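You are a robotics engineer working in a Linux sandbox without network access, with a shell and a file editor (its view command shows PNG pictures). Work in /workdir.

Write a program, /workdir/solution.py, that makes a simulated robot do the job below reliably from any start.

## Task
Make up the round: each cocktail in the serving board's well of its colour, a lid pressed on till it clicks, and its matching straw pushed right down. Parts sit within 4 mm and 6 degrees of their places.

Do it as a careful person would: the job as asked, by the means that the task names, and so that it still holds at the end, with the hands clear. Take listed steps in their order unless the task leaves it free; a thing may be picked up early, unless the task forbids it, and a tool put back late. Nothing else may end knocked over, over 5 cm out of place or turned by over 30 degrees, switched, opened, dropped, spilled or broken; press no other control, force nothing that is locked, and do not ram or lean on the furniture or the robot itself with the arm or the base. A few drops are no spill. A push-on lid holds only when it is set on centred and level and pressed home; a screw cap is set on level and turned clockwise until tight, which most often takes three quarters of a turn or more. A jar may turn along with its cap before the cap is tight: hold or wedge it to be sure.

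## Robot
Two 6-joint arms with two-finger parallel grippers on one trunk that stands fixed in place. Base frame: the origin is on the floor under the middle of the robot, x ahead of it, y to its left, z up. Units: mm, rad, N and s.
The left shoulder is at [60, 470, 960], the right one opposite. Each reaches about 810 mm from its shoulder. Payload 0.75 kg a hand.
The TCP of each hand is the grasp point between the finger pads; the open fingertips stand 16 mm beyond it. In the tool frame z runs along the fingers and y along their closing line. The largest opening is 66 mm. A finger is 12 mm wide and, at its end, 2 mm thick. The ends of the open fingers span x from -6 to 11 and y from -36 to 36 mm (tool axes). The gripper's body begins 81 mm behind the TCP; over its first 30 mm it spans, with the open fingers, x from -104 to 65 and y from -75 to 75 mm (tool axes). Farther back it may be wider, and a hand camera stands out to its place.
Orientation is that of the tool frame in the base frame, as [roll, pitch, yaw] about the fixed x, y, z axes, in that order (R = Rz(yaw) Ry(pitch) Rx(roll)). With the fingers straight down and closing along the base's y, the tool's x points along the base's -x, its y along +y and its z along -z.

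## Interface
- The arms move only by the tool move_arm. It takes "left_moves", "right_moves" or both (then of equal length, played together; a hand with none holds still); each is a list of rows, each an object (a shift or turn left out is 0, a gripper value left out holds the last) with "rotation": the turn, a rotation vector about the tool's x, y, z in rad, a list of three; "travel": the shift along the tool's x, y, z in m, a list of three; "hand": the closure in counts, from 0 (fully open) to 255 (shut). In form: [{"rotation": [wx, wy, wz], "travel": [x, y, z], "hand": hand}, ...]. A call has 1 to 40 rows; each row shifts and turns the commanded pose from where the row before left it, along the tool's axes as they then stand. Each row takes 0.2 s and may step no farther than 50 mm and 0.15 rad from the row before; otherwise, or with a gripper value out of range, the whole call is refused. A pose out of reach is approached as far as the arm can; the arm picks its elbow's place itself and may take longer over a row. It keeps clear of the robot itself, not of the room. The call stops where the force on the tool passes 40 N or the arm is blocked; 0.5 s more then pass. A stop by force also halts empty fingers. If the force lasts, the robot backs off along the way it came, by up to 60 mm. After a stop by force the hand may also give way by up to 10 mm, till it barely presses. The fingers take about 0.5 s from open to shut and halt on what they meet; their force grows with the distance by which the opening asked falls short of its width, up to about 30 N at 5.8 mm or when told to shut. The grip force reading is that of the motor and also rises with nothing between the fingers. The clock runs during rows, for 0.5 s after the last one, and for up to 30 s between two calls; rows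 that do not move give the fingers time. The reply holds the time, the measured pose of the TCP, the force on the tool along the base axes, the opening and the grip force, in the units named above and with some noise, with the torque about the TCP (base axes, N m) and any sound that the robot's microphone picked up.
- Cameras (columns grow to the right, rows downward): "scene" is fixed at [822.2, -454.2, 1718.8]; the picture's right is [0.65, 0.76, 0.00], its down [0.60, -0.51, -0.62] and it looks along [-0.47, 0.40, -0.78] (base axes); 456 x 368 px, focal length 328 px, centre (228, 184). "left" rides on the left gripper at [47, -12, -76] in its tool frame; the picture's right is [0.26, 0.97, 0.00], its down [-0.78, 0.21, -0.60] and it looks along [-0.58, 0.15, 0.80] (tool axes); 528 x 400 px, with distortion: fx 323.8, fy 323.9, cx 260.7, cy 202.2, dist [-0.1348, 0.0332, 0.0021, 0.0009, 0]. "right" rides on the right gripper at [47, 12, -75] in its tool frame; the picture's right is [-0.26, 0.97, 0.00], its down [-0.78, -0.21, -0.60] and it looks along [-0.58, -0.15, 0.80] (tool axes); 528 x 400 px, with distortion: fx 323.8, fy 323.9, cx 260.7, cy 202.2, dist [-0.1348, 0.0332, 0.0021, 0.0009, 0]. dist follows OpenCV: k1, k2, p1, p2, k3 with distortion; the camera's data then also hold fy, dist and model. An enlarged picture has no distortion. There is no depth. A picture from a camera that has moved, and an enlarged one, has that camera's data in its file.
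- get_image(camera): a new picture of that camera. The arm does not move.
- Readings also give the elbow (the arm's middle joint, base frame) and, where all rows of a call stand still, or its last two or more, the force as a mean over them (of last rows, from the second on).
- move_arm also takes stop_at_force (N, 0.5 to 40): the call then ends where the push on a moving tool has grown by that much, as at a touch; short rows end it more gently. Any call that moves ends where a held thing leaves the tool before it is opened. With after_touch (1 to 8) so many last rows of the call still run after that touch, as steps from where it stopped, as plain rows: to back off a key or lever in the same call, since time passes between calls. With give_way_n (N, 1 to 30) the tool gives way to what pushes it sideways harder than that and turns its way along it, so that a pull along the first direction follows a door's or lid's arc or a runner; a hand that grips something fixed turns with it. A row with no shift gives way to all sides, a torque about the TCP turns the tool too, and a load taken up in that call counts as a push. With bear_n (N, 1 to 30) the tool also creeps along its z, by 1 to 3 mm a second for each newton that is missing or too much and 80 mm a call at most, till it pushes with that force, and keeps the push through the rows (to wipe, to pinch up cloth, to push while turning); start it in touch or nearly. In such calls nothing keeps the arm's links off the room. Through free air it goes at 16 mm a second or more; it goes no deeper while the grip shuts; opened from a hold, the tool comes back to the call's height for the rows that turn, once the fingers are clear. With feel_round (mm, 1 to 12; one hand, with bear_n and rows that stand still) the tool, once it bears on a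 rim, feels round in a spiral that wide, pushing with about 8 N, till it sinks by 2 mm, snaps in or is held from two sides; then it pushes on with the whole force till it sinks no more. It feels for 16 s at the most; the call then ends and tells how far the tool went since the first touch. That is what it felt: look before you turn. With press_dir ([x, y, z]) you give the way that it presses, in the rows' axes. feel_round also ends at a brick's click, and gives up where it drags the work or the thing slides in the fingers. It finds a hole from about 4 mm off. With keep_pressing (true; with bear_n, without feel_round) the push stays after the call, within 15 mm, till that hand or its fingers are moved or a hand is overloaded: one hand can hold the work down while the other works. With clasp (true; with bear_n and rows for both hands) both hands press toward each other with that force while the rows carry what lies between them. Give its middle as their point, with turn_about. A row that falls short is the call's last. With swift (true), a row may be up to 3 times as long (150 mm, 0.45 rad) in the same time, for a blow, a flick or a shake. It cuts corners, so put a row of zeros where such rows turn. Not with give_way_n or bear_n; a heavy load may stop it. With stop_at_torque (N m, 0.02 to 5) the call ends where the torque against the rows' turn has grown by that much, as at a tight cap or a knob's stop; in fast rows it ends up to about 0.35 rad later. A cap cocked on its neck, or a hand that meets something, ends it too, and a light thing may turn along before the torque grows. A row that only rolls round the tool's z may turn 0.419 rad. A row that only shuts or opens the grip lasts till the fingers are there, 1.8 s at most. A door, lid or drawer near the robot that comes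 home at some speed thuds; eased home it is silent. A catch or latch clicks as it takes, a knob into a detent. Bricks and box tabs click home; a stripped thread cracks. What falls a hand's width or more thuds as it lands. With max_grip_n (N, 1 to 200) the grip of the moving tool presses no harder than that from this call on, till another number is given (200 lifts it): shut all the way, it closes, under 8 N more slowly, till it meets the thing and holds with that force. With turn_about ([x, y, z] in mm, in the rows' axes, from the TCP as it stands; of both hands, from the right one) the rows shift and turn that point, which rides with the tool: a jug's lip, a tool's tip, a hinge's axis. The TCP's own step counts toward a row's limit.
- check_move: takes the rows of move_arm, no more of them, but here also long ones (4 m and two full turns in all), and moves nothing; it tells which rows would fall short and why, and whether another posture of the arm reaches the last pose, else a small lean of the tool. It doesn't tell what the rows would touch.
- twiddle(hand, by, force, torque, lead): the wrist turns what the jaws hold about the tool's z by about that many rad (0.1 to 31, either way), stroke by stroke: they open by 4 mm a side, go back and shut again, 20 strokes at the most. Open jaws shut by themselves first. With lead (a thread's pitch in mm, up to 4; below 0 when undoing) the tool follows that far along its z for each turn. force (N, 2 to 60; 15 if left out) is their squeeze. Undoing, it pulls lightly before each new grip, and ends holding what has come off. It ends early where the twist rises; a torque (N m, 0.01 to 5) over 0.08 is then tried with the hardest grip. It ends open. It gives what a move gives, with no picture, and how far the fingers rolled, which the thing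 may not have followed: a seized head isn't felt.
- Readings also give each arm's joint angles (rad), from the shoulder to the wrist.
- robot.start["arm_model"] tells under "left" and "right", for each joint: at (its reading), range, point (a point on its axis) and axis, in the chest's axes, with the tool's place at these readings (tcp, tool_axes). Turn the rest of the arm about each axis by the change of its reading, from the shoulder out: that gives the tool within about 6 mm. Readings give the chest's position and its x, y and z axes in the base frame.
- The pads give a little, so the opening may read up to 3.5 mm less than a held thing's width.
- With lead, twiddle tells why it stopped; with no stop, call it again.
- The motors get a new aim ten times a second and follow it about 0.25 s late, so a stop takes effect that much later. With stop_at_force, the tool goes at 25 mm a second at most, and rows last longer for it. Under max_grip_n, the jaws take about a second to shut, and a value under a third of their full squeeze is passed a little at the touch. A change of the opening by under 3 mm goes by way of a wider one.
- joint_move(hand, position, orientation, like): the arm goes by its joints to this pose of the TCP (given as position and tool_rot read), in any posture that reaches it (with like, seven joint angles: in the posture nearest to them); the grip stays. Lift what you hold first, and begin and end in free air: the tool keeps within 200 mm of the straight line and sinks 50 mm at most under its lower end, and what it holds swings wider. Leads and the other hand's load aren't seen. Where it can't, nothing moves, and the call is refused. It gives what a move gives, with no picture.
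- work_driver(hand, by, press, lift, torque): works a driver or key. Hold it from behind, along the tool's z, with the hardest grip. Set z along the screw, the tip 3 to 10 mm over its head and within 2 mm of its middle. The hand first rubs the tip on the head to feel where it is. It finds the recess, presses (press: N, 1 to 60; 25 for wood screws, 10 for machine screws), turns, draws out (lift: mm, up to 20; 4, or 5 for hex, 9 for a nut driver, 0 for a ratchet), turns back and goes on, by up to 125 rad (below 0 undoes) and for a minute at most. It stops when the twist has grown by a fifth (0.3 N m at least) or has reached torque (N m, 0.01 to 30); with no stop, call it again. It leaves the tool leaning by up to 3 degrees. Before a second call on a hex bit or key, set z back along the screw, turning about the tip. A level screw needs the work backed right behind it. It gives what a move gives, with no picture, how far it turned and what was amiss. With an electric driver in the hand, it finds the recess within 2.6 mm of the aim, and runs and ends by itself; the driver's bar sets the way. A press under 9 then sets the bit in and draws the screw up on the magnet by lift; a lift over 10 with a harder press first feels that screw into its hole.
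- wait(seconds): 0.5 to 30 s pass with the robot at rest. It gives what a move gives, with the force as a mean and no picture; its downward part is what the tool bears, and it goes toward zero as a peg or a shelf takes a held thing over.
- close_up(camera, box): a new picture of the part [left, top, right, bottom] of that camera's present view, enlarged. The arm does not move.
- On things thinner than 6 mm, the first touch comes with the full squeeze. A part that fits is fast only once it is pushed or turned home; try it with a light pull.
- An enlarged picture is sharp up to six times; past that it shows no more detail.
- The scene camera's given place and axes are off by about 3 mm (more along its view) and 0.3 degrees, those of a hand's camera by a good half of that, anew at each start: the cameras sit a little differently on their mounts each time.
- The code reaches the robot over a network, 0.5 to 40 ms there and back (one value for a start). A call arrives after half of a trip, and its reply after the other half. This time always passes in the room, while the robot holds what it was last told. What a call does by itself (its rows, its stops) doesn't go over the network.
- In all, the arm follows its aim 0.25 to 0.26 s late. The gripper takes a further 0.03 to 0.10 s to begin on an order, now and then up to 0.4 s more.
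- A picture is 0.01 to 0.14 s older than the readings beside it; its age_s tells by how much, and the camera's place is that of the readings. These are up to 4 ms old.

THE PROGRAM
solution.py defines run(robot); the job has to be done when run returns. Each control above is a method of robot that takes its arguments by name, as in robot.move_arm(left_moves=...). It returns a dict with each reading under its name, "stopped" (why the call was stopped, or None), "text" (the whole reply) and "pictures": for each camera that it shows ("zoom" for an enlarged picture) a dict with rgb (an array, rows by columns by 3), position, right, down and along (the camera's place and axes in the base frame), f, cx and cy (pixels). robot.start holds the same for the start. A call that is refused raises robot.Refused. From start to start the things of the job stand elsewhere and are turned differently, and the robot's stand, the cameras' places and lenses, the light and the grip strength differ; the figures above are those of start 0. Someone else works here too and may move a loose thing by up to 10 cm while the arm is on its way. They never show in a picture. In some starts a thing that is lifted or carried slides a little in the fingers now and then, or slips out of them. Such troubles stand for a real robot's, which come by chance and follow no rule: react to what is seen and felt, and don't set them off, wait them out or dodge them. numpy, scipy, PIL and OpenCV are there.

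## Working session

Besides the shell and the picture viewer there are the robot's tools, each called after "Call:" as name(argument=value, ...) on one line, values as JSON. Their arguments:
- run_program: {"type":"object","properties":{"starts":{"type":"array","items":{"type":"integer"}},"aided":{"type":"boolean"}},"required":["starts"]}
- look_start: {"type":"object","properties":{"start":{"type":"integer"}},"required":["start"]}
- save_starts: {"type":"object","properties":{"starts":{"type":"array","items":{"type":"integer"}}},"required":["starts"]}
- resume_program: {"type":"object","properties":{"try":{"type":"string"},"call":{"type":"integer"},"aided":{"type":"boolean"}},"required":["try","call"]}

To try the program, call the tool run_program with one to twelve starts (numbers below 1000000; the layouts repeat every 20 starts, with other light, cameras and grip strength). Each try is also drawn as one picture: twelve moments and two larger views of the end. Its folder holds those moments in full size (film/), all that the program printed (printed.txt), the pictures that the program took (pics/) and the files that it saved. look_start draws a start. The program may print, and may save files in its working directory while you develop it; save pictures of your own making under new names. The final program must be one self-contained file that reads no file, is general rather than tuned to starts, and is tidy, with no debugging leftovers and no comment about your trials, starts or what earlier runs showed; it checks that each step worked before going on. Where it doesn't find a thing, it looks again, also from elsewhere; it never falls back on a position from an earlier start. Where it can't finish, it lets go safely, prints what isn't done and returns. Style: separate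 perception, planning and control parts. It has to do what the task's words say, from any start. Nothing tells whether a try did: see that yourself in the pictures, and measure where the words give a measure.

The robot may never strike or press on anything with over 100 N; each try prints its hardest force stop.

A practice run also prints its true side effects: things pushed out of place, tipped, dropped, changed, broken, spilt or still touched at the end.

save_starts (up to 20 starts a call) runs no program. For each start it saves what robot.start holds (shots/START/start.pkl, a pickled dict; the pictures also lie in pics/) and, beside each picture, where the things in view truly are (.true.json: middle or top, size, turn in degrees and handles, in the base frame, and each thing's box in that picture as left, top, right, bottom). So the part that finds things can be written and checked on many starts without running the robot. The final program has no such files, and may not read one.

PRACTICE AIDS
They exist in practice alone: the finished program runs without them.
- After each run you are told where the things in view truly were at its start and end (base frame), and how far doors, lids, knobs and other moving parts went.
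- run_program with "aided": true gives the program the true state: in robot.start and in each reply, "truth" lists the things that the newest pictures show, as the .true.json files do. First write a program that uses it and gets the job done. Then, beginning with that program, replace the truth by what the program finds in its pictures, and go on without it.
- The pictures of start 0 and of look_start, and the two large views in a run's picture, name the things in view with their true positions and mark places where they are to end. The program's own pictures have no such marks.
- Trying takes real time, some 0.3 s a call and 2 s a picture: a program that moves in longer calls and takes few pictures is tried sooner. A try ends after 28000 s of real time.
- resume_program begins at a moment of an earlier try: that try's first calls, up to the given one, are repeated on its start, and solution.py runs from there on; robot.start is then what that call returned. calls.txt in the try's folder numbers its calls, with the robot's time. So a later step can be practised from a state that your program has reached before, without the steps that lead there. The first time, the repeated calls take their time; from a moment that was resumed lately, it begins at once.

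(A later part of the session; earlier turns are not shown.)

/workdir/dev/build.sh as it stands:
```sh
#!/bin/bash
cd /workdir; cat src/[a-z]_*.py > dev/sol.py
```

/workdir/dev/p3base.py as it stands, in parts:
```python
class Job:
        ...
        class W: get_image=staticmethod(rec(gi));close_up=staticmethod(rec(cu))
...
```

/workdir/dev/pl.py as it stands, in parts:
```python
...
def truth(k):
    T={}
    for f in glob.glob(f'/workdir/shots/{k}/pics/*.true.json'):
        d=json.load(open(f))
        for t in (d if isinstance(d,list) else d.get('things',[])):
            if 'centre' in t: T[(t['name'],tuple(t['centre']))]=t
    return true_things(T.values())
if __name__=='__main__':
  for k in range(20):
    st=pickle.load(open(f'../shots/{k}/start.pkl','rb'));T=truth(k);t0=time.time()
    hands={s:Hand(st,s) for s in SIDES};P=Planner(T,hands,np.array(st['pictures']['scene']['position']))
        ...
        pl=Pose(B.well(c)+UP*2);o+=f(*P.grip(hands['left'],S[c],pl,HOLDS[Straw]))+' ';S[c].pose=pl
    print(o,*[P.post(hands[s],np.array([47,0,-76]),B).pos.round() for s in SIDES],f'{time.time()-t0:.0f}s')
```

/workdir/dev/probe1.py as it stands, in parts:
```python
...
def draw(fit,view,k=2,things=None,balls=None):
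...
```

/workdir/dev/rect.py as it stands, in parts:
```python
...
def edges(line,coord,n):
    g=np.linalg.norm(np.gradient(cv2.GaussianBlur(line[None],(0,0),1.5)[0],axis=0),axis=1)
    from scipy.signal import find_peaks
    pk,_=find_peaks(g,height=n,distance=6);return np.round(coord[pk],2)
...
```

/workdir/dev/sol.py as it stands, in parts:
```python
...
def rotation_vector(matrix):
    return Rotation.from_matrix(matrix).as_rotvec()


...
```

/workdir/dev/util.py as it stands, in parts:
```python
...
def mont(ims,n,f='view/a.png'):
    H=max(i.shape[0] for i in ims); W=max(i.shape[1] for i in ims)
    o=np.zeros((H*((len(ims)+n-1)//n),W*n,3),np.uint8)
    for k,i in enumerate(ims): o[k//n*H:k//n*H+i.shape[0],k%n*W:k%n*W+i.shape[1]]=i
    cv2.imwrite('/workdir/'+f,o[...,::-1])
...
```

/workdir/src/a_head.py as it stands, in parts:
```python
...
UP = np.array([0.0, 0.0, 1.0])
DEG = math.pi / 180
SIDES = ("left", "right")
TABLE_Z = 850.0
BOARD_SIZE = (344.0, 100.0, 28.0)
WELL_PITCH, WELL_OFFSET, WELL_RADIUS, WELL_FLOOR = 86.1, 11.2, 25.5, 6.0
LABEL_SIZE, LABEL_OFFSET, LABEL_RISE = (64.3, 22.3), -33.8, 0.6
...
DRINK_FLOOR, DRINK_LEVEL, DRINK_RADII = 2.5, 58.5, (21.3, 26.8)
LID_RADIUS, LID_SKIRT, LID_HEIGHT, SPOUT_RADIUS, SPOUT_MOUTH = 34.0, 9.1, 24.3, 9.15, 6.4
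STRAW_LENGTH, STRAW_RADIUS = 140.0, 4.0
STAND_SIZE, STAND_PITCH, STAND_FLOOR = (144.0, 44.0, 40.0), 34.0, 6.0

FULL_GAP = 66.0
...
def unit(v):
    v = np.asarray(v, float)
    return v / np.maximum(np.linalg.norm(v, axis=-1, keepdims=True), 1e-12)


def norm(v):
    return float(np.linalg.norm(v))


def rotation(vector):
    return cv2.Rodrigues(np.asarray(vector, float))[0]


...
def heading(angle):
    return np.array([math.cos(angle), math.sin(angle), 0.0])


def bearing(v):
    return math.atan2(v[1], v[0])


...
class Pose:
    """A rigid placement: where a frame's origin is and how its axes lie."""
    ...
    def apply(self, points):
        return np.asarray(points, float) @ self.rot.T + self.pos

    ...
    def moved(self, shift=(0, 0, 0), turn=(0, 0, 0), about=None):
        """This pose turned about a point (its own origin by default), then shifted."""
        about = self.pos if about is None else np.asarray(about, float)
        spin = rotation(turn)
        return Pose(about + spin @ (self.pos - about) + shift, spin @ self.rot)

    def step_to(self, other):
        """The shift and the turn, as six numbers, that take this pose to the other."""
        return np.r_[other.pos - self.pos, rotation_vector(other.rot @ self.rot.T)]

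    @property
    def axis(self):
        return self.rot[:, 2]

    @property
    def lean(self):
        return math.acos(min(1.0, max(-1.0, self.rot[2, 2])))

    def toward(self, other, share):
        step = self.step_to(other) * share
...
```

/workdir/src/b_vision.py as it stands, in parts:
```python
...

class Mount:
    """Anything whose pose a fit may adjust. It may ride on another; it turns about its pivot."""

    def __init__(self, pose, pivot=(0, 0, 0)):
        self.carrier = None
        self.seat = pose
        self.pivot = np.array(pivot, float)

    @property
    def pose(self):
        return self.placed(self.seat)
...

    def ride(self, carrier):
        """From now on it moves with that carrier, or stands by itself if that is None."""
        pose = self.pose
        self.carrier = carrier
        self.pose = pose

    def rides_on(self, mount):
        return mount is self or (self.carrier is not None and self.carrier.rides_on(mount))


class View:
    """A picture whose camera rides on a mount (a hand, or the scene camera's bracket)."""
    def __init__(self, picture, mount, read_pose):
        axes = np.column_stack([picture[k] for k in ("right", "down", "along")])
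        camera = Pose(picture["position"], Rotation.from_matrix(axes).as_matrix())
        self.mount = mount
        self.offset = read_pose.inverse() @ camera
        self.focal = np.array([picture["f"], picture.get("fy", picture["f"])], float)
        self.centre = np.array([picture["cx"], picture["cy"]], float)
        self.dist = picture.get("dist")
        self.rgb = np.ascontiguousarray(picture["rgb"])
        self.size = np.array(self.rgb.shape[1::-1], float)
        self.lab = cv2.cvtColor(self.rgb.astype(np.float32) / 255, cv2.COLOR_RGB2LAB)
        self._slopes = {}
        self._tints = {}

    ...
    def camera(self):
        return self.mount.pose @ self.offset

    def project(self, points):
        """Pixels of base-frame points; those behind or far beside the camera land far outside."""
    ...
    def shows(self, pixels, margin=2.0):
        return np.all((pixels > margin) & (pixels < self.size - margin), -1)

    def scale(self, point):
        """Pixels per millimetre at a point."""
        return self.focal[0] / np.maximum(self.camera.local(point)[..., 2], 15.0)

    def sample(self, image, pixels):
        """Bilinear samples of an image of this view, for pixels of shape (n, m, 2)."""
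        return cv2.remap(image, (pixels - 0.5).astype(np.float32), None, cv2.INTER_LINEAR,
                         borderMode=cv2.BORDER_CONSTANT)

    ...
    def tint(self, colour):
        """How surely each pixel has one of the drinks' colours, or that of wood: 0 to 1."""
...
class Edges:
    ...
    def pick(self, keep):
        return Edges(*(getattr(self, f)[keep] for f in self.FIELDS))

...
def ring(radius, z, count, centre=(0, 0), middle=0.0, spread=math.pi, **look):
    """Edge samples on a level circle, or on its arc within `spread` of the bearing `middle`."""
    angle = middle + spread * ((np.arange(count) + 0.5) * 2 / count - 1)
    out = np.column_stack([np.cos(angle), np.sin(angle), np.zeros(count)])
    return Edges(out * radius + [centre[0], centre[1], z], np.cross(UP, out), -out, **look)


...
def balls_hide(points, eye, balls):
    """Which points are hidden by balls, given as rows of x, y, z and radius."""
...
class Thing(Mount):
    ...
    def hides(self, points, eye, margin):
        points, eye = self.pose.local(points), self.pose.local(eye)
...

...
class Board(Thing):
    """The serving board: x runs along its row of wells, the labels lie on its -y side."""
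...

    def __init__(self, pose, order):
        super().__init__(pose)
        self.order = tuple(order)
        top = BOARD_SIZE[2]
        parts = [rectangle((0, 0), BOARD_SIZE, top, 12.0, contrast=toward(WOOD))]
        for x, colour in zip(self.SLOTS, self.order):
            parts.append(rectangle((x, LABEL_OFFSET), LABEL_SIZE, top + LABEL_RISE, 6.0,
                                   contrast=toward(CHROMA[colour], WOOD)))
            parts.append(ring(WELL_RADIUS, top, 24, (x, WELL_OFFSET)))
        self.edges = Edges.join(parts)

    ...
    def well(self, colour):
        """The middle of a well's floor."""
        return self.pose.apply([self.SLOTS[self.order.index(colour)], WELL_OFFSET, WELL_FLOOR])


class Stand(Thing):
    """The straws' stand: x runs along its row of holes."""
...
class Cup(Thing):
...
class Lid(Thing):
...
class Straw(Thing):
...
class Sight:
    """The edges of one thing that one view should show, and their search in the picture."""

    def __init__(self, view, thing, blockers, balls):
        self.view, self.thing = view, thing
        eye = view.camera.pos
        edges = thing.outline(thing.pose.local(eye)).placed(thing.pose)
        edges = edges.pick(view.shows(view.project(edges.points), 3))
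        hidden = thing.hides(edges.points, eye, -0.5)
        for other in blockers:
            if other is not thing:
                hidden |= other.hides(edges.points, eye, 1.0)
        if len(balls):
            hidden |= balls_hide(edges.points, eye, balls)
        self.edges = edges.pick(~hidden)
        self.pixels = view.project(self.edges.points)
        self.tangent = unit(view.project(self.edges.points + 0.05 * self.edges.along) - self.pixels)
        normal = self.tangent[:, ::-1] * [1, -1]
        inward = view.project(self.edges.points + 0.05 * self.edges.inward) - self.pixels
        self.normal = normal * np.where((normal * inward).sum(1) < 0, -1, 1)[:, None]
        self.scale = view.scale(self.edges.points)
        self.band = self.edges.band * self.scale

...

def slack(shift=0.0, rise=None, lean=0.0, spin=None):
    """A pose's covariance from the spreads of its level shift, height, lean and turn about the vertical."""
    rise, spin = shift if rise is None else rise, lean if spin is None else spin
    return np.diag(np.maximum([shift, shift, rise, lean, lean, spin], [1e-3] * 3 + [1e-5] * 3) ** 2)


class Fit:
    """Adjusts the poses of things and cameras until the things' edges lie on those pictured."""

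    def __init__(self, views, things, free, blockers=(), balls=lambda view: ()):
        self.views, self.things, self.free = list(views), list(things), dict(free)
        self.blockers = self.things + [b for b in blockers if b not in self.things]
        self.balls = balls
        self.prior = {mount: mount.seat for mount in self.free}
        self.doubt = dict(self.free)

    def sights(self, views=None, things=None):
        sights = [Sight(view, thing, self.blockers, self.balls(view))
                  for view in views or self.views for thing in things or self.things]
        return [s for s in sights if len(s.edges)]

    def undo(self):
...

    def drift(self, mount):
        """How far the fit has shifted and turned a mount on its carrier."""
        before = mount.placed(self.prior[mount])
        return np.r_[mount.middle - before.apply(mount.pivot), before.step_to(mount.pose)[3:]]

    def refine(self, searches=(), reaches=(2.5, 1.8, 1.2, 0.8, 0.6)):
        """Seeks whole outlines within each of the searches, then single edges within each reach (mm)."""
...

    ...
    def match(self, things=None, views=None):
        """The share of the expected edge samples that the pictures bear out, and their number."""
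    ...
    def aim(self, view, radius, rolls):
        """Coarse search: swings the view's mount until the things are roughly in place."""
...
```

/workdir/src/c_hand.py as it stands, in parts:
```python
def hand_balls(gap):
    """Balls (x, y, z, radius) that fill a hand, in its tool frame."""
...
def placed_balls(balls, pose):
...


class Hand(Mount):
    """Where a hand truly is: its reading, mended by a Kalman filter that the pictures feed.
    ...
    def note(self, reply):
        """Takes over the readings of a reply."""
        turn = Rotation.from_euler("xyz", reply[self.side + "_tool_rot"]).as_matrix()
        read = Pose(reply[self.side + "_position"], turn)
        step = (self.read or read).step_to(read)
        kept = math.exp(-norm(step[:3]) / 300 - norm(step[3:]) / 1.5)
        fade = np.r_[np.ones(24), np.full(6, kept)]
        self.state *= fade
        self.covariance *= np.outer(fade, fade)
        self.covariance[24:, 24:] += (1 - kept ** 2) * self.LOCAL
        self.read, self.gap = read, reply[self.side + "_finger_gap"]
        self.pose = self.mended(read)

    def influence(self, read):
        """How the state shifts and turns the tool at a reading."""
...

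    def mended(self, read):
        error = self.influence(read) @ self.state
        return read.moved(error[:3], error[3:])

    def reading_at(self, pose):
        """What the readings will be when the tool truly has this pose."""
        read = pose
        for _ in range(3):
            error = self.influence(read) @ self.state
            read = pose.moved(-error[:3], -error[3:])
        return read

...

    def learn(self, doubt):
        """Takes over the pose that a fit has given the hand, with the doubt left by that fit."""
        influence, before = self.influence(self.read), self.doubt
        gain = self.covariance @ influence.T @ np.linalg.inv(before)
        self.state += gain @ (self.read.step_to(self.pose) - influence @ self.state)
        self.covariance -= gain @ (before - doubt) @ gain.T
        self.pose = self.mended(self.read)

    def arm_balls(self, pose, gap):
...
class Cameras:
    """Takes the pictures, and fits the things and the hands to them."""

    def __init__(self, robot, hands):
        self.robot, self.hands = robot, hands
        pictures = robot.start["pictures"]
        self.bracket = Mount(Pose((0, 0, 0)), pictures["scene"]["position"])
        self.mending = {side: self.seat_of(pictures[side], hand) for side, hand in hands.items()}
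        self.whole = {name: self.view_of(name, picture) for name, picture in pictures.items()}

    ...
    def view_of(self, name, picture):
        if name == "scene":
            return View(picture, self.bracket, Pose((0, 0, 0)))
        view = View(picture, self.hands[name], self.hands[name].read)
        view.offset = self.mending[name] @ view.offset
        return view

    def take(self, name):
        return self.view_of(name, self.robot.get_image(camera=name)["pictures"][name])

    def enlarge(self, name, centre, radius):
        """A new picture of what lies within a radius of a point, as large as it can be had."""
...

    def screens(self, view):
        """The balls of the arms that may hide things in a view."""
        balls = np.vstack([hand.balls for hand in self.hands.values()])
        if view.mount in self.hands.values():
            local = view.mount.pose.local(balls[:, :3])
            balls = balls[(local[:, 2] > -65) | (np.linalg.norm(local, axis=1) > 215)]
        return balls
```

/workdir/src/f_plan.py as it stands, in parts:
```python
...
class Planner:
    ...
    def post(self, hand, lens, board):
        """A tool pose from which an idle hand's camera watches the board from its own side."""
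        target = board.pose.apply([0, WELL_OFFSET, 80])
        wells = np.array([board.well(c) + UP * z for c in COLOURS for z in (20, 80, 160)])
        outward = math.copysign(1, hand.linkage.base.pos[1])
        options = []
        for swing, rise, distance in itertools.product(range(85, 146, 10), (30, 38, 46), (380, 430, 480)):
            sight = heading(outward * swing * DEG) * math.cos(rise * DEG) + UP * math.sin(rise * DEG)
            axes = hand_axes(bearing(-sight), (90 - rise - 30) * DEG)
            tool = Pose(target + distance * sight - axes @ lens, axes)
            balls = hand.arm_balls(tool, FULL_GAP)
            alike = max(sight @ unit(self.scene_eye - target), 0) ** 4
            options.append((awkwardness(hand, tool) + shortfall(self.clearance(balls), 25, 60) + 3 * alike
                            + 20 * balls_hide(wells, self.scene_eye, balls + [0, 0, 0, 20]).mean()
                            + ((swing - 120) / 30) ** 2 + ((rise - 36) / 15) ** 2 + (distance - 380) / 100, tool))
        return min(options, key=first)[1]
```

```bash
cd /workdir; python - <<'E'
h=open('src/a_head.py').read()
h=h.replace('STRAW_LENGTH, STRAW_RADIUS = 140.0, 4.0\n','STRAW_LENGTH, STRAW_RADIUS = 140.0, 4.0\nLID_HOME, STRAW_HOME = 72.3, 4.0  # heights of their feet above the cup\'s foot\n')
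open('src/a_head.py','w').write(h)
s=open('src/b_vision.py').read()
s=s.replace('''        self.pivot = np.array(pivot, float)

''','''        self.pivot = np.array(pivot, float)
        self.looseness = self.doubt = slack()

''',1)
s=s.replace('''    def ride(self, carrier):
        """From now on it moves with that carrier, or stands by itself if that is None."""
        pose = self.pose
        self.carrier = carrier
        self.pose = pose
''','''    def put(self, pose, carrier, looseness):
        """Gives it a pose, a carrier (or None) to move with from now on, and that pose's covariance."""
        self.carrier = carrier
        self.pose = pose
        self.looseness = self.doubt = looseness

    def learn(self, doubt):
        """Takes over the doubt that a fit has left; some of the looseness always remains."""
        self.doubt = doubt + 0.05 * self.looseness
''')
a=s.index('def slack(');b=s.index('class Fit:');sl=s[a:b];s=s[:a]+s[b:]
s=s.replace('class Mount:',sl+'class Mount:')
s=s.replace('''    def __init__(self, pose, order):
        super().__init__(pose)
        self.order = tuple(order)
''','''    def __init__(self, pose, order=COLOURS):
        super().__init__(pose)
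        self.arrange(order)

    def arrange(self, order):
        """Sets the colours of the wells, in their order along x."""
        self.order = tuple(order)
''')
s=s.replace('''        """The middle of a well's floor."""
        return self.pose.apply([self.SLOTS[self.order.index(colour)], WELL_OFFSET, WELL_FLOOR])''','''        """The middle of a well's floor, in the board's frame."""
        return np.array([self.SLOTS[self.order.index(colour)], WELL_OFFSET, WELL_FLOOR])''')
s=s.replace('''    def drift(self, mount):''','''    def keep(self):
        for mount, doubt in self.doubt.items():
            mount.learn(doubt)

    def drift(self, mount):''')
s=s.replace('''    def __init__(self, views, things, free, blockers=(), balls=lambda view: ()):
        self.views, self.things, self.free = list(views), list(things), dict(free)
        self.blockers = self.things + [b for b in blockers if b not in self.things]
        self.balls = balls
''','''    def __init__(self, views, things, free, blockers=()):
        self.views, self.things, self.free = list(views), list(things), dict(free)
        self.blockers = self.things + [b for b in blockers if b not in self.things]
''').replace('Sight(view, thing, self.blockers, self.balls(view))','Sight(view, thing, self.blockers)')
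s=s.replace('def __init__(self, view, thing, blockers, balls):','def __init__(self, view, thing, blockers):')
s=s.replace('''        hidden = thing.hides(edges.points, eye, -0.5)
        for other in blockers:
            if other is not thing:
                hidden |= other.hides(edges.points, eye, 1.0)
        if len(balls):
            hidden |= balls_hide(edges.points, eye, balls)
        self.edges = edges.pick(~hidden)
''','''        hidden = thing.hides(edges.points, eye, -0.5) | view.screened(edges.points)
        for other in blockers:
            if other is not thing and not hidden.all():
                hidden |= other.hides(edges.points, eye, 1.0)
        self.edges = edges.pick(~hidden)
''')
s=s.replace('''        self._slopes = {}
''','''        self.screen = np.zeros(self.rgb.shape[:2], np.uint8)
        self._slopes = {}
''')
s=s.replace('''    def scale(self, point):''','''    def cover(self, balls):
        """Marks the parts of the picture that balls (x, y, z, radius) of the arms take up."""
        local = self.camera.local(balls[:, :3])
        turn = np.linspace(0, 2 * math.pi, 16, endpoint=False)[:, None]
        for ball, centre in zip(balls, local):
            if centre[2] > 15 and norm(centre) > 1.2 * ball[3]:
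                across = unit(np.cross(centre, [0, 1, 0]))
                circle = np.cos(turn) * across + np.sin(turn) * np.cross(unit(centre), across)
                outline = self.project(self.camera.apply(centre + ball[3] * circle))
                outline = outline[outline[:, 0] > -1e4]
                if len(outline) > 2:
                    cv2.fillConvexPoly(self.screen, outline.round().astype(np.int32), 1)

    def screened(self, points):
        """Which points lie where an arm is in the picture, or at its dark edge."""
        column, row = np.clip(self.project(points), 0, self.size - 1).astype(int).reshape(-1, 2).T
        return self.screen[row, column] > 0

    def scale(self, point):''')
open('src/b_vision.py','w').write(s)

c=open('src/c_hand.py').read()
c=c.replace('''        self.pose = self.mended(read)

    def influence''','''        self.update()

    def update(self):
        influence = self.influence(self.read)
        error = influence @ self.state
        self.pose = self.read.moved(error[:3], error[3:])
        self.doubt = influence @ self.covariance @ influence.T + slack(0.25, lean=0.05 * DEG)

    def influence''')
a=c.index('    def mended(');b=c.index('    def reading_at');c=c[:a]+c[b:]
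a=c.index('    @property\n    def doubt');b=c.index('    def learn');c=c[:a]+c[b:]
c=c.replace('        self.pose = self.mended(self.read)\n','        self.update()\n')
c=c.replace('''        self.bracket = Mount(Pose((0, 0, 0)), pictures["scene"]["position"])
''','''        self.bracket = Mount(Pose((0, 0, 0)), pictures["scene"]["position"])
        self.bracket.doubt, self.bracket.looseness = slack(4.0, lean=0.3 * DEG), slack(1.0, lean=0.05 * DEG)
''')
c=c.replace('''        if name == "scene":
            return View(picture, self.bracket, Pose((0, 0, 0)))
        view = View(picture, self.hands[name], self.hands[name].read)
        view.offset = self.mending[name] @ view.offset
        return view
''','''        if name == "scene":
            view = View(picture, self.bracket, Pose((0, 0, 0)))
        else:
            view = View(picture, self.hands[name], self.hands[name].read)
            view.offset = self.mending[name] @ view.offset
        for side, hand in self.hands.items():
            fingers = hand_balls(hand.gap)
            view.cover(placed_balls(fingers[fingers[:, 2] > -65], hand.pose) if side == name else hand.balls)
        return view
''')
c=c[:c.index('\n    def screens')]
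c=c.replace('"""Takes the pictures, and fits the things and the hands to them."""','"""Takes the pictures."""')
open('src/c_hand.py','w').write(c)
s=open('src/b_vision.py').read()
s=s.replace('''        """Which points lie where an arm is in the picture, or at its dark edge."""
        column, row = np.clip(self.project(points), 0, self.size - 1).astype(int).reshape(-1, 2).T
        return self.screen[row, column] > 0''','''        """Which points are hidden behind an arm."""
        column, row = np.clip(self.project(points), 0, self.size - 1).astype(int).reshape(-1, 2).T
        return self.camera.local(points)[..., 2].ravel() > self.screen[row, column]''')
s=s.replace('self.screen = np.zeros(self.rgb.shape[:2], np.uint8)','self.screen = np.full(self.rgb.shape[:2], np.inf, np.float32)')
s=s.replace('''        """Marks the parts of the picture that balls (x, y, z, radius) of the arms take up."""
        local = self.camera.local(balls[:, :3])
''','''        """Notes how far away balls (x, y, z, radius) of the arms are, where they are in the picture."""
        balls = balls[np.argsort(-self.camera.local(balls[:, :3])[:, 2])]
        local, depth = self.camera.local(balls[:, :3]), np.full_like(self.screen, np.inf)
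''').replace('''                    cv2.fillConvexPoly(self.screen, outline.round().astype(np.int32), 1)
''','''                    cv2.fillConvexPoly(depth, outline.round().astype(np.int32), centre[2] - ball[3])
        self.screen = np.minimum(self.screen, depth)
''')
open('src/b_vision.py','w').write(s)
E
cat > src/d_find.py <<'E'


def probes(feature, points, weight):
    """Part of a template: a feature to be read at points of a thing's own frame."""
    return [(feature, np.asarray(point, float), weight / len(points)) for point in points]


def spots(xs, ys, zs):
    return list(itertools.product(xs, ys, zs))


def label_spots(x):
    return spots(x + np.array([-27, -9, 9, 27]), LABEL_OFFSET + np.array([-7, 7]), [BOARD_SIZE[2]])


class Finder:
    """Slides templates over top-down maps of some views, to tell where things may stand."""

    CELL = 2.5
    CORNER, SHAPE = np.array([120.0, -760.0]), (264, 608)

    def __init__(self, views):
        self.views = views
        self.cells = self.CORNER + self.CELL * np.moveaxis(np.indices(self.SHAPE), 0, -1)
        self._grids = {}
        self._layers = {}

    def grids(self, height):
        """For each view, the pixels of the map's cells at a height over the table, and their weights."""
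        if height not in self._grids:
            points = np.dstack([self.cells, np.full(self.SHAPE, TABLE_Z + height)])
            self._grids[height] = []
            for view in self.views:
                pixels = view.project(points)
                seen = view.shows(pixels) & ~view.screened(points).reshape(self.SHAPE)
                weight = cv2.erode(seen.astype(np.float32), np.ones((3, 3))) * np.minimum(view.scale(points), 1.5) ** 3
                self._grids[height].append((view, pixels.astype(np.float32), weight.astype(np.float32)))
        return self._grids[height]

    def feature_map(self, feature, view, pixels):
        """A feature is a tint, "drink" (any of their tints), "pit" (a dark spot) or an edge's bearing."""
        if feature == "drink":
            return view.sample(np.max([view.tint(colour) for colour in COLOURS], 0), pixels)
        if feature == "wood" or feature in COLOURS:
            return view.sample(view.tint(feature), pixels)
        light = view.sample(cv2.GaussianBlur(view.lab[..., 0], (0, 0), 0.8), pixels)
        if feature == "pit":
            around = cv2.GaussianBlur(light, (0, 0), 9 / self.CELL)
            return np.clip(3 * (1 - cv2.GaussianBlur(light, (0, 0), 0.6) / (around + 5)), 0, 1)
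        slope = (cv2.Sobel(light, -1, 0, 1) + 1j * cv2.Sobel(light, -1, 1, 0)) * np.exp(-1j * feature * DEG) / 4
        edge = np.maximum(np.abs(slope.real) - np.abs(slope.imag), 0)
        return (edge / (edge + 3)).astype(np.float32)

    def layer(self, feature, height):
        key = feature, round(height)
        if key not in self._layers:
            grids = self.grids(key[1])
            total = sum(weight * self.feature_map(feature, view, pixels) for view, pixels, weight in grids)
            self._layers[key] = total / (sum(weight for _, _, weight in grids) + 1e-6)
        return self._layers[key]

    def peaks(self, template, yaws=(0,), count=4, apart=40):
        """The poses on the table at which a template scores best."""
        rows, columns = self.SHAPE
        best, best_yaw = np.full(self.SHAPE, -9, np.float32), np.zeros(self.SHAPE)
        for yaw in yaws:
            score, turn = np.zeros(self.SHAPE, np.float32), rotation(UP * yaw * DEG)
            for feature, point, weight in template:
                i, j = np.round((turn @ point)[:2] / self.CELL).astype(int)
                score[max(-i, 0):rows - max(i, 0), max(-j, 0):columns - max(j, 0)] += weight * self.layer(
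                    feature, point[2])[max(i, 0):rows - max(-i, 0), max(j, 0):columns - max(-j, 0)]
            best_yaw[score > best] = yaw
            best = np.maximum(best, score)
        poses = []
        for _ in range(count):
            cell = np.unravel_index(best.argmax(), self.SHAPE)
            poses.append(Pose([*self.cells[cell], TABLE_Z], rotation(UP * best_yaw[cell] * DEG)))
            best[np.linalg.norm(self.cells - self.cells[cell], axis=-1) < apart] = -9
        return poses

    def tint_at(self, colour, points):
        """The mean of a tint at base-frame points, in the view that shows most of it."""
        return max(float(view.sample(view.tint(colour), view.project(points)[None]).mean()) for view in self.views)

    def boards(self):
        top = [BOARD_SIZE[2]]
        template = (probes("drink", sum(map(label_spots, Board.SLOTS), []), 1.0)
                    + probes("wood", spots((-165, -86, 0, 86, 165), (-34, 0, 20, 42), top), 1.0)
                    + probes("wood", spots((-150, -50, 50, 150), (-85, 85), top), -0.3))
        return self.peaks(template, range(-180, 180, 3), 2)

    def colour_order(self, board_pose):
        tints = {(colour, x): self.tint_at(colour, board_pose.apply(label_spots(x)))
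                 for colour in COLOURS for x in Board.SLOTS}
        return max(itertools.permutations(COLOURS), key=lambda order: sum(map(tints.get, zip(order, Board.SLOTS))))

    def stands(self):
        top = [STAND_SIZE[2]]
        template = (probes("wood", spots((-66, -34, 0, 34, 66), (-16, 0, 16), top + [STAND_SIZE[2] / 4]), 1.0)
                    + probes("wood", spots((-60, -20, 20, 60), (-36, 36), top) + spots((-86, 86), (-12, 12), top), -0.8)
                    + probes("drink", spots(Stand.SLOTS, [0], (80, 110, 140)), 0.5))
        return self.peaks(template, range(-90, 90, 4), 4, 25)

    def cups(self, colour):
        drink = [*ring(10, DRINK_LEVEL, 6).points, *ring(21, DRINK_LEVEL, 12).points, *ring(14, 10, 6).points]
        return self.peaks(probes(colour, drink, 1.0) + probes(colour, ring(38, DRINK_LEVEL, 16).points, -0.5))

    def lids(self):
        template = probes("pit", [UP * (LID_HEIGHT - 3)], 0.35)
        for angle in range(0, 360, 15):
            template += probes(angle % 180, [heading(angle * DEG) * LID_RADIUS + UP * LID_SKIRT], 1 / 24)
        return self.peaks(template, count=10, apart=30)

    def lying_straws(self, colour):
        along = np.linspace(-62, 62, 13)
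        template = (probes(colour, spots(along, [0], [STRAW_RADIUS]), 1.0)
                    + probes(colour, spots(along[::2], (-11, 11), [STRAW_RADIUS]) + spots((-80, 80), [0], [4]), -0.7))
        lying = Pose([-STRAW_LENGTH / 2, 0, STRAW_RADIUS], rotation([0, math.pi / 2, 0]))
        return [pose @ lying for pose in self.peaks(template, range(-90, 90, 3), 2)]


STANDING = slack(1.5, 0.05, spin=0.5 * DEG)
SEATED = slack(1.0, 0.6, 1.0 * DEG)
HELD = slack(1.5, lean=2.0 * DEG)
SURE, DOUBTFUL, FEW = 0.55, 0.4, 20


class World:
    """What is known of the things. Those not in `things` have yet to be found."""

    def __init__(self, cameras):
        self.cameras = cameras
        nowhere = Pose((0, 0, 0))
        self.board, self.stand = Board(nowhere), Stand(nowhere)
        self.cups = {colour: Cup(nowhere, colour) for colour in COLOURS}
        self.lids = [Lid(nowhere) for _ in COLOURS]
        self.straws = {colour: Straw(nowhere, colour) for colour in COLOURS}
        self.all = [self.board, self.stand, *self.cups.values(), *self.lids, *self.straws.values()]
        self.things = []

    @property
    def missing(self):
        return [thing for thing in self.all if thing not in self.things]

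    def lose(self, thing):
        self.things[:] = [other for other in self.things if not other.rides_on(thing)]

    def fit(self, views):
        """A fit of all that is known to some views, each mount as free as its doubt allows."""
        mounts = [view.mount for view in views] + self.things + [t.carrier for t in self.things if t.carrier]
        return Fit(views, self.things, {mount: mount.doubt for mount in mounts})

    def look(self, views, wanted):
        """Brings everything in line with new views; tells whether they bear out the wanted things."""
        for widening, searches in ((1, (5,)), (16, (16, 6))):
            fit = self.fit(views)
            for thing in wanted:
                fit.free[thing] = thing.doubt + (widening - 1) * thing.looseness
            fit.refine(searches)
            if all(share >= SURE and count >= FEW for share, count in (fit.match([t]) for t in wanted)):
                fit.keep()
                return True
            fit.undo()
        return False

    def sight_hand(self, view):
        """Finds where a hand is that may be far off its readings, from the things that it sees."""
        fit = self.fit([view])
        share, count = fit.aim(view, 55, np.arange(-8, 9, 2) * DEG).refine((12, 5)).match()
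        if share >= SURE and count >= 100:
            fit.keep()
            return True
        fit.undo()
        return False

    def trial(self, thing, views, pose, carrier, looseness, searches):
        """How well a thing fits the views near a pose: the share, the samples, and the fitted pose."""
        thing.put(pose, carrier, looseness)
        others = [other for other in self.things if not other.rides_on(thing)]
        fit = Fit(views, [thing], {thing: 16 * looseness}, others).refine(searches)
        if carrier is None and any(type(o) is type(thing) and norm(o.pose.pos - thing.pose.pos) < 45 for o in others):
            return 0.0, 0, thing.pose
        return (*fit.match(), thing.pose)

    def candidates(self, thing, finder):
        """The poses, carriers and loosenesses with which a missing thing might turn up."""
        if thing is self.board:
            poses = finder.boards()
            if not any(cup.carrier is thing for cup in self.cups.values()):
                thing.arrange(finder.colour_order(poses[0]))
        elif thing is self.stand:
            poses = [min(pose, pose.moved(turn=UP * math.pi), key=lambda p: norm(p.step_to(thing.pose)[3:]))
                     for pose in finder.stands()]
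        elif isinstance(thing, Cup):
            poses = finder.cups(thing.colour)
        elif isinstance(thing, Lid):
            poses = finder.lids()
        else:
            return self.straw_candidates(thing, finder)
        return [(pose, None, STANDING) for pose in poses]

    def straw_candidates(self, straw, finder):
        found = [(pose, None, slack(1.5, 0.3, 0.8 * DEG)) for pose in finder.lying_straws(straw.colour)]
        if self.stand in self.things:
            found += [(self.stand.pose @ Pose([x, 0, STAND_FLOOR]), self.stand, SEATED) for x in Stand.SLOTS]
        line = spots([0], [0], np.linspace(50, STRAW_LENGTH - 5, 12))
        return [c for c in found if finder.tint_at(straw.colour, c[0].apply(line)) > 0.15]

    def survey(self, views):
        """Checks the known things against views of the table, and seeks the missing ones there."""
        finder = Finder(views)
        for thing in self.all:
            if any(thing.rides_on(hand) for hand in self.cameras.hands.values()):
                continue
            known, state = thing in self.things, (thing.pose, thing.carrier, thing.looseness)
            if known or thing.carrier in self.things:
                share, count, _ = self.trial(thing, views, *state, (6,))
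                thing.put(*state)
                if (known and count < FEW) or share >= (DOUBTFUL + SURE) / 2:
                    self.things += [] if known else [thing]
                    continue
                self.lose(thing)
            trials = [(*self.trial(thing, views, *c, (10, 4)), *c[1:]) for c in self.candidates(thing, finder)]
            best = max((t for t in trials if t[0] >= SURE and t[1] >= FEW), key=first, default=None)
            thing.put(*(best[2:] if best else state))
            self.things += [thing] if best else []
        self.fit(views).refine((5,)).keep()
E
sed -i 's/np.array(\[board.well(c) + UP \* z for c in COLOURS for z in (20, 80, 160)\])/board.pose.apply([board.well(c) + UP * z for c in COLOURS for z in (20, 80, 160)])/' src/f_plan.py
dev/build.sh; cd dev; cat > sv.py <<'E'
from pl import *
class R: pass
def report(W,T):
    o=[]
    for t in W.all:
        c=[u for u in T if type(u) is type(t) and u.colour==t.colour]
        if t not in W.things:o.append(f'NO {t}'+('' if c else '(unseen)'));continue
        if c:
            d=min(norm(u.pose.pos-t.pose.pos) for u in c)
            if d>12:o.append(f'BAD {t} {d:.0f}')
    return o
if __name__=='__main__':
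  for k in map(int,sys.argv[1:]):
    r=R();r.start=pickle.load(open(f'../shots/{k}/start.pkl','rb'));T=truth(k);t0=time.time()
    hands={s:Hand(r.start,s) for s in SIDES};C=Cameras(r,hands);W=World(C);v=C.whole['scene']
    W.survey([v]);print(k,report(W,T),W.board.order[0],f'{time.time()-t0:.0f}s')
E
python sv.py 0 1 2 3 4 5
```

```text
0 ['NO purple straw', 'BAD red straw 177', 'NO teal straw'] teal 5s
1 [] teal 5s
2 ['BAD red straw 184', 'BAD yellow straw 189'] teal 5s
3 ['BAD board 12', 'BAD purple cup 15', 'BAD red cup 17', 'BAD yellow cup 17', 'BAD teal cup 15', 'BAD lid 13'] teal 4s
4 ['BAD purple cup 16', 'BAD red cup 16', 'BAD yellow cup 22', 'BAD teal cup 15'] teal 5s
5 [] teal 4s
```

```bash
cd /workdir/dev; cat > t.py <<'E'
from sv import *
for k in (3,4,0):
    r=R();r.start=pickle.load(open(f'../shots/{k}/start.pkl','rb'));T=truth(k)
    hands={s:Hand(r.start,s) for s in SIDES};C=Cameras(r,hands);W=World(C);v=C.whole['scene']
    f=Fit([v],T,{C.bracket:C.bracket.doubt});f.refine((25,12));print(k,v.camera.pos,'true cam err',f.drift(C.bracket)*[1,1,1,57,57,57],f.match());f.undo()
    W.survey([v]);print(C.bracket.middle-C.bracket.pivot,rotation_vector(C.bracket.pose.rot)/DEG)
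    print([(t.pose.pos-min((u.pose.pos for u in T if type(u) is type(t) and u.colour==t.colour),key=lambda p:norm(p-t.pose.pos)))[:2].round().tolist() for t in W.things[:10]])
    if k==0: mont([draw(W.fit([v]),v,3)],1)
E
python t.py
```

```text
3 [ 661.3  690.4 1643.1] true cam err [ 6.7  3.2  5.4  0.5 -0.1 -0.3] (0.8281807372175981, 1682)
[ 1.8 -1.4  5.6] [ 0.2  0.  -0.1]
[[-4.0, -11.0], [-5.0, -10.0], [-4.0, -15.0], [-3.0, -16.0], [-3.0, -16.0], [-4.0, -15.0], [-5.0, -12.0], [-5.0, -11.0], [-6.0, -10.0], [-5.0, -10.0]]
4 [ 913.   601.9 1484.8] true cam err [-1.2 -2.1  0.3  0.4 -0.1 -0.1] (0.8636089318044659, 1657)
[ 0.4 -0.7  2.6] [ 0.1 -0.1 -0.1]
[[-2.0, -8.0], [-0.0, -5.0], [-4.0, -15.0], [-2.0, -16.0], [-6.0, -21.0], [-4.0, -15.0], [-1.0, -5.0], [-2.0, -7.0], [-2.0, -5.0], [0.0, -6.0]]
0 [ 824.1 -453.3 1720.3] true cam err [1.9 0.9 1.5 0.2 0.1 0.1] (0.8621509209744503, 1683)
[ 2.3 -1.   1.1] [-0.   0.1  0. ]
[[2.0, -4.0], [4.0, -8.0], [2.0, -4.0], [1.0, -3.0], [1.0, -3.0], [1.0, -4.0], [3.0, -6.0], [5.0, -7.0], [4.0, -6.0], [4.0, -5.0]]
```

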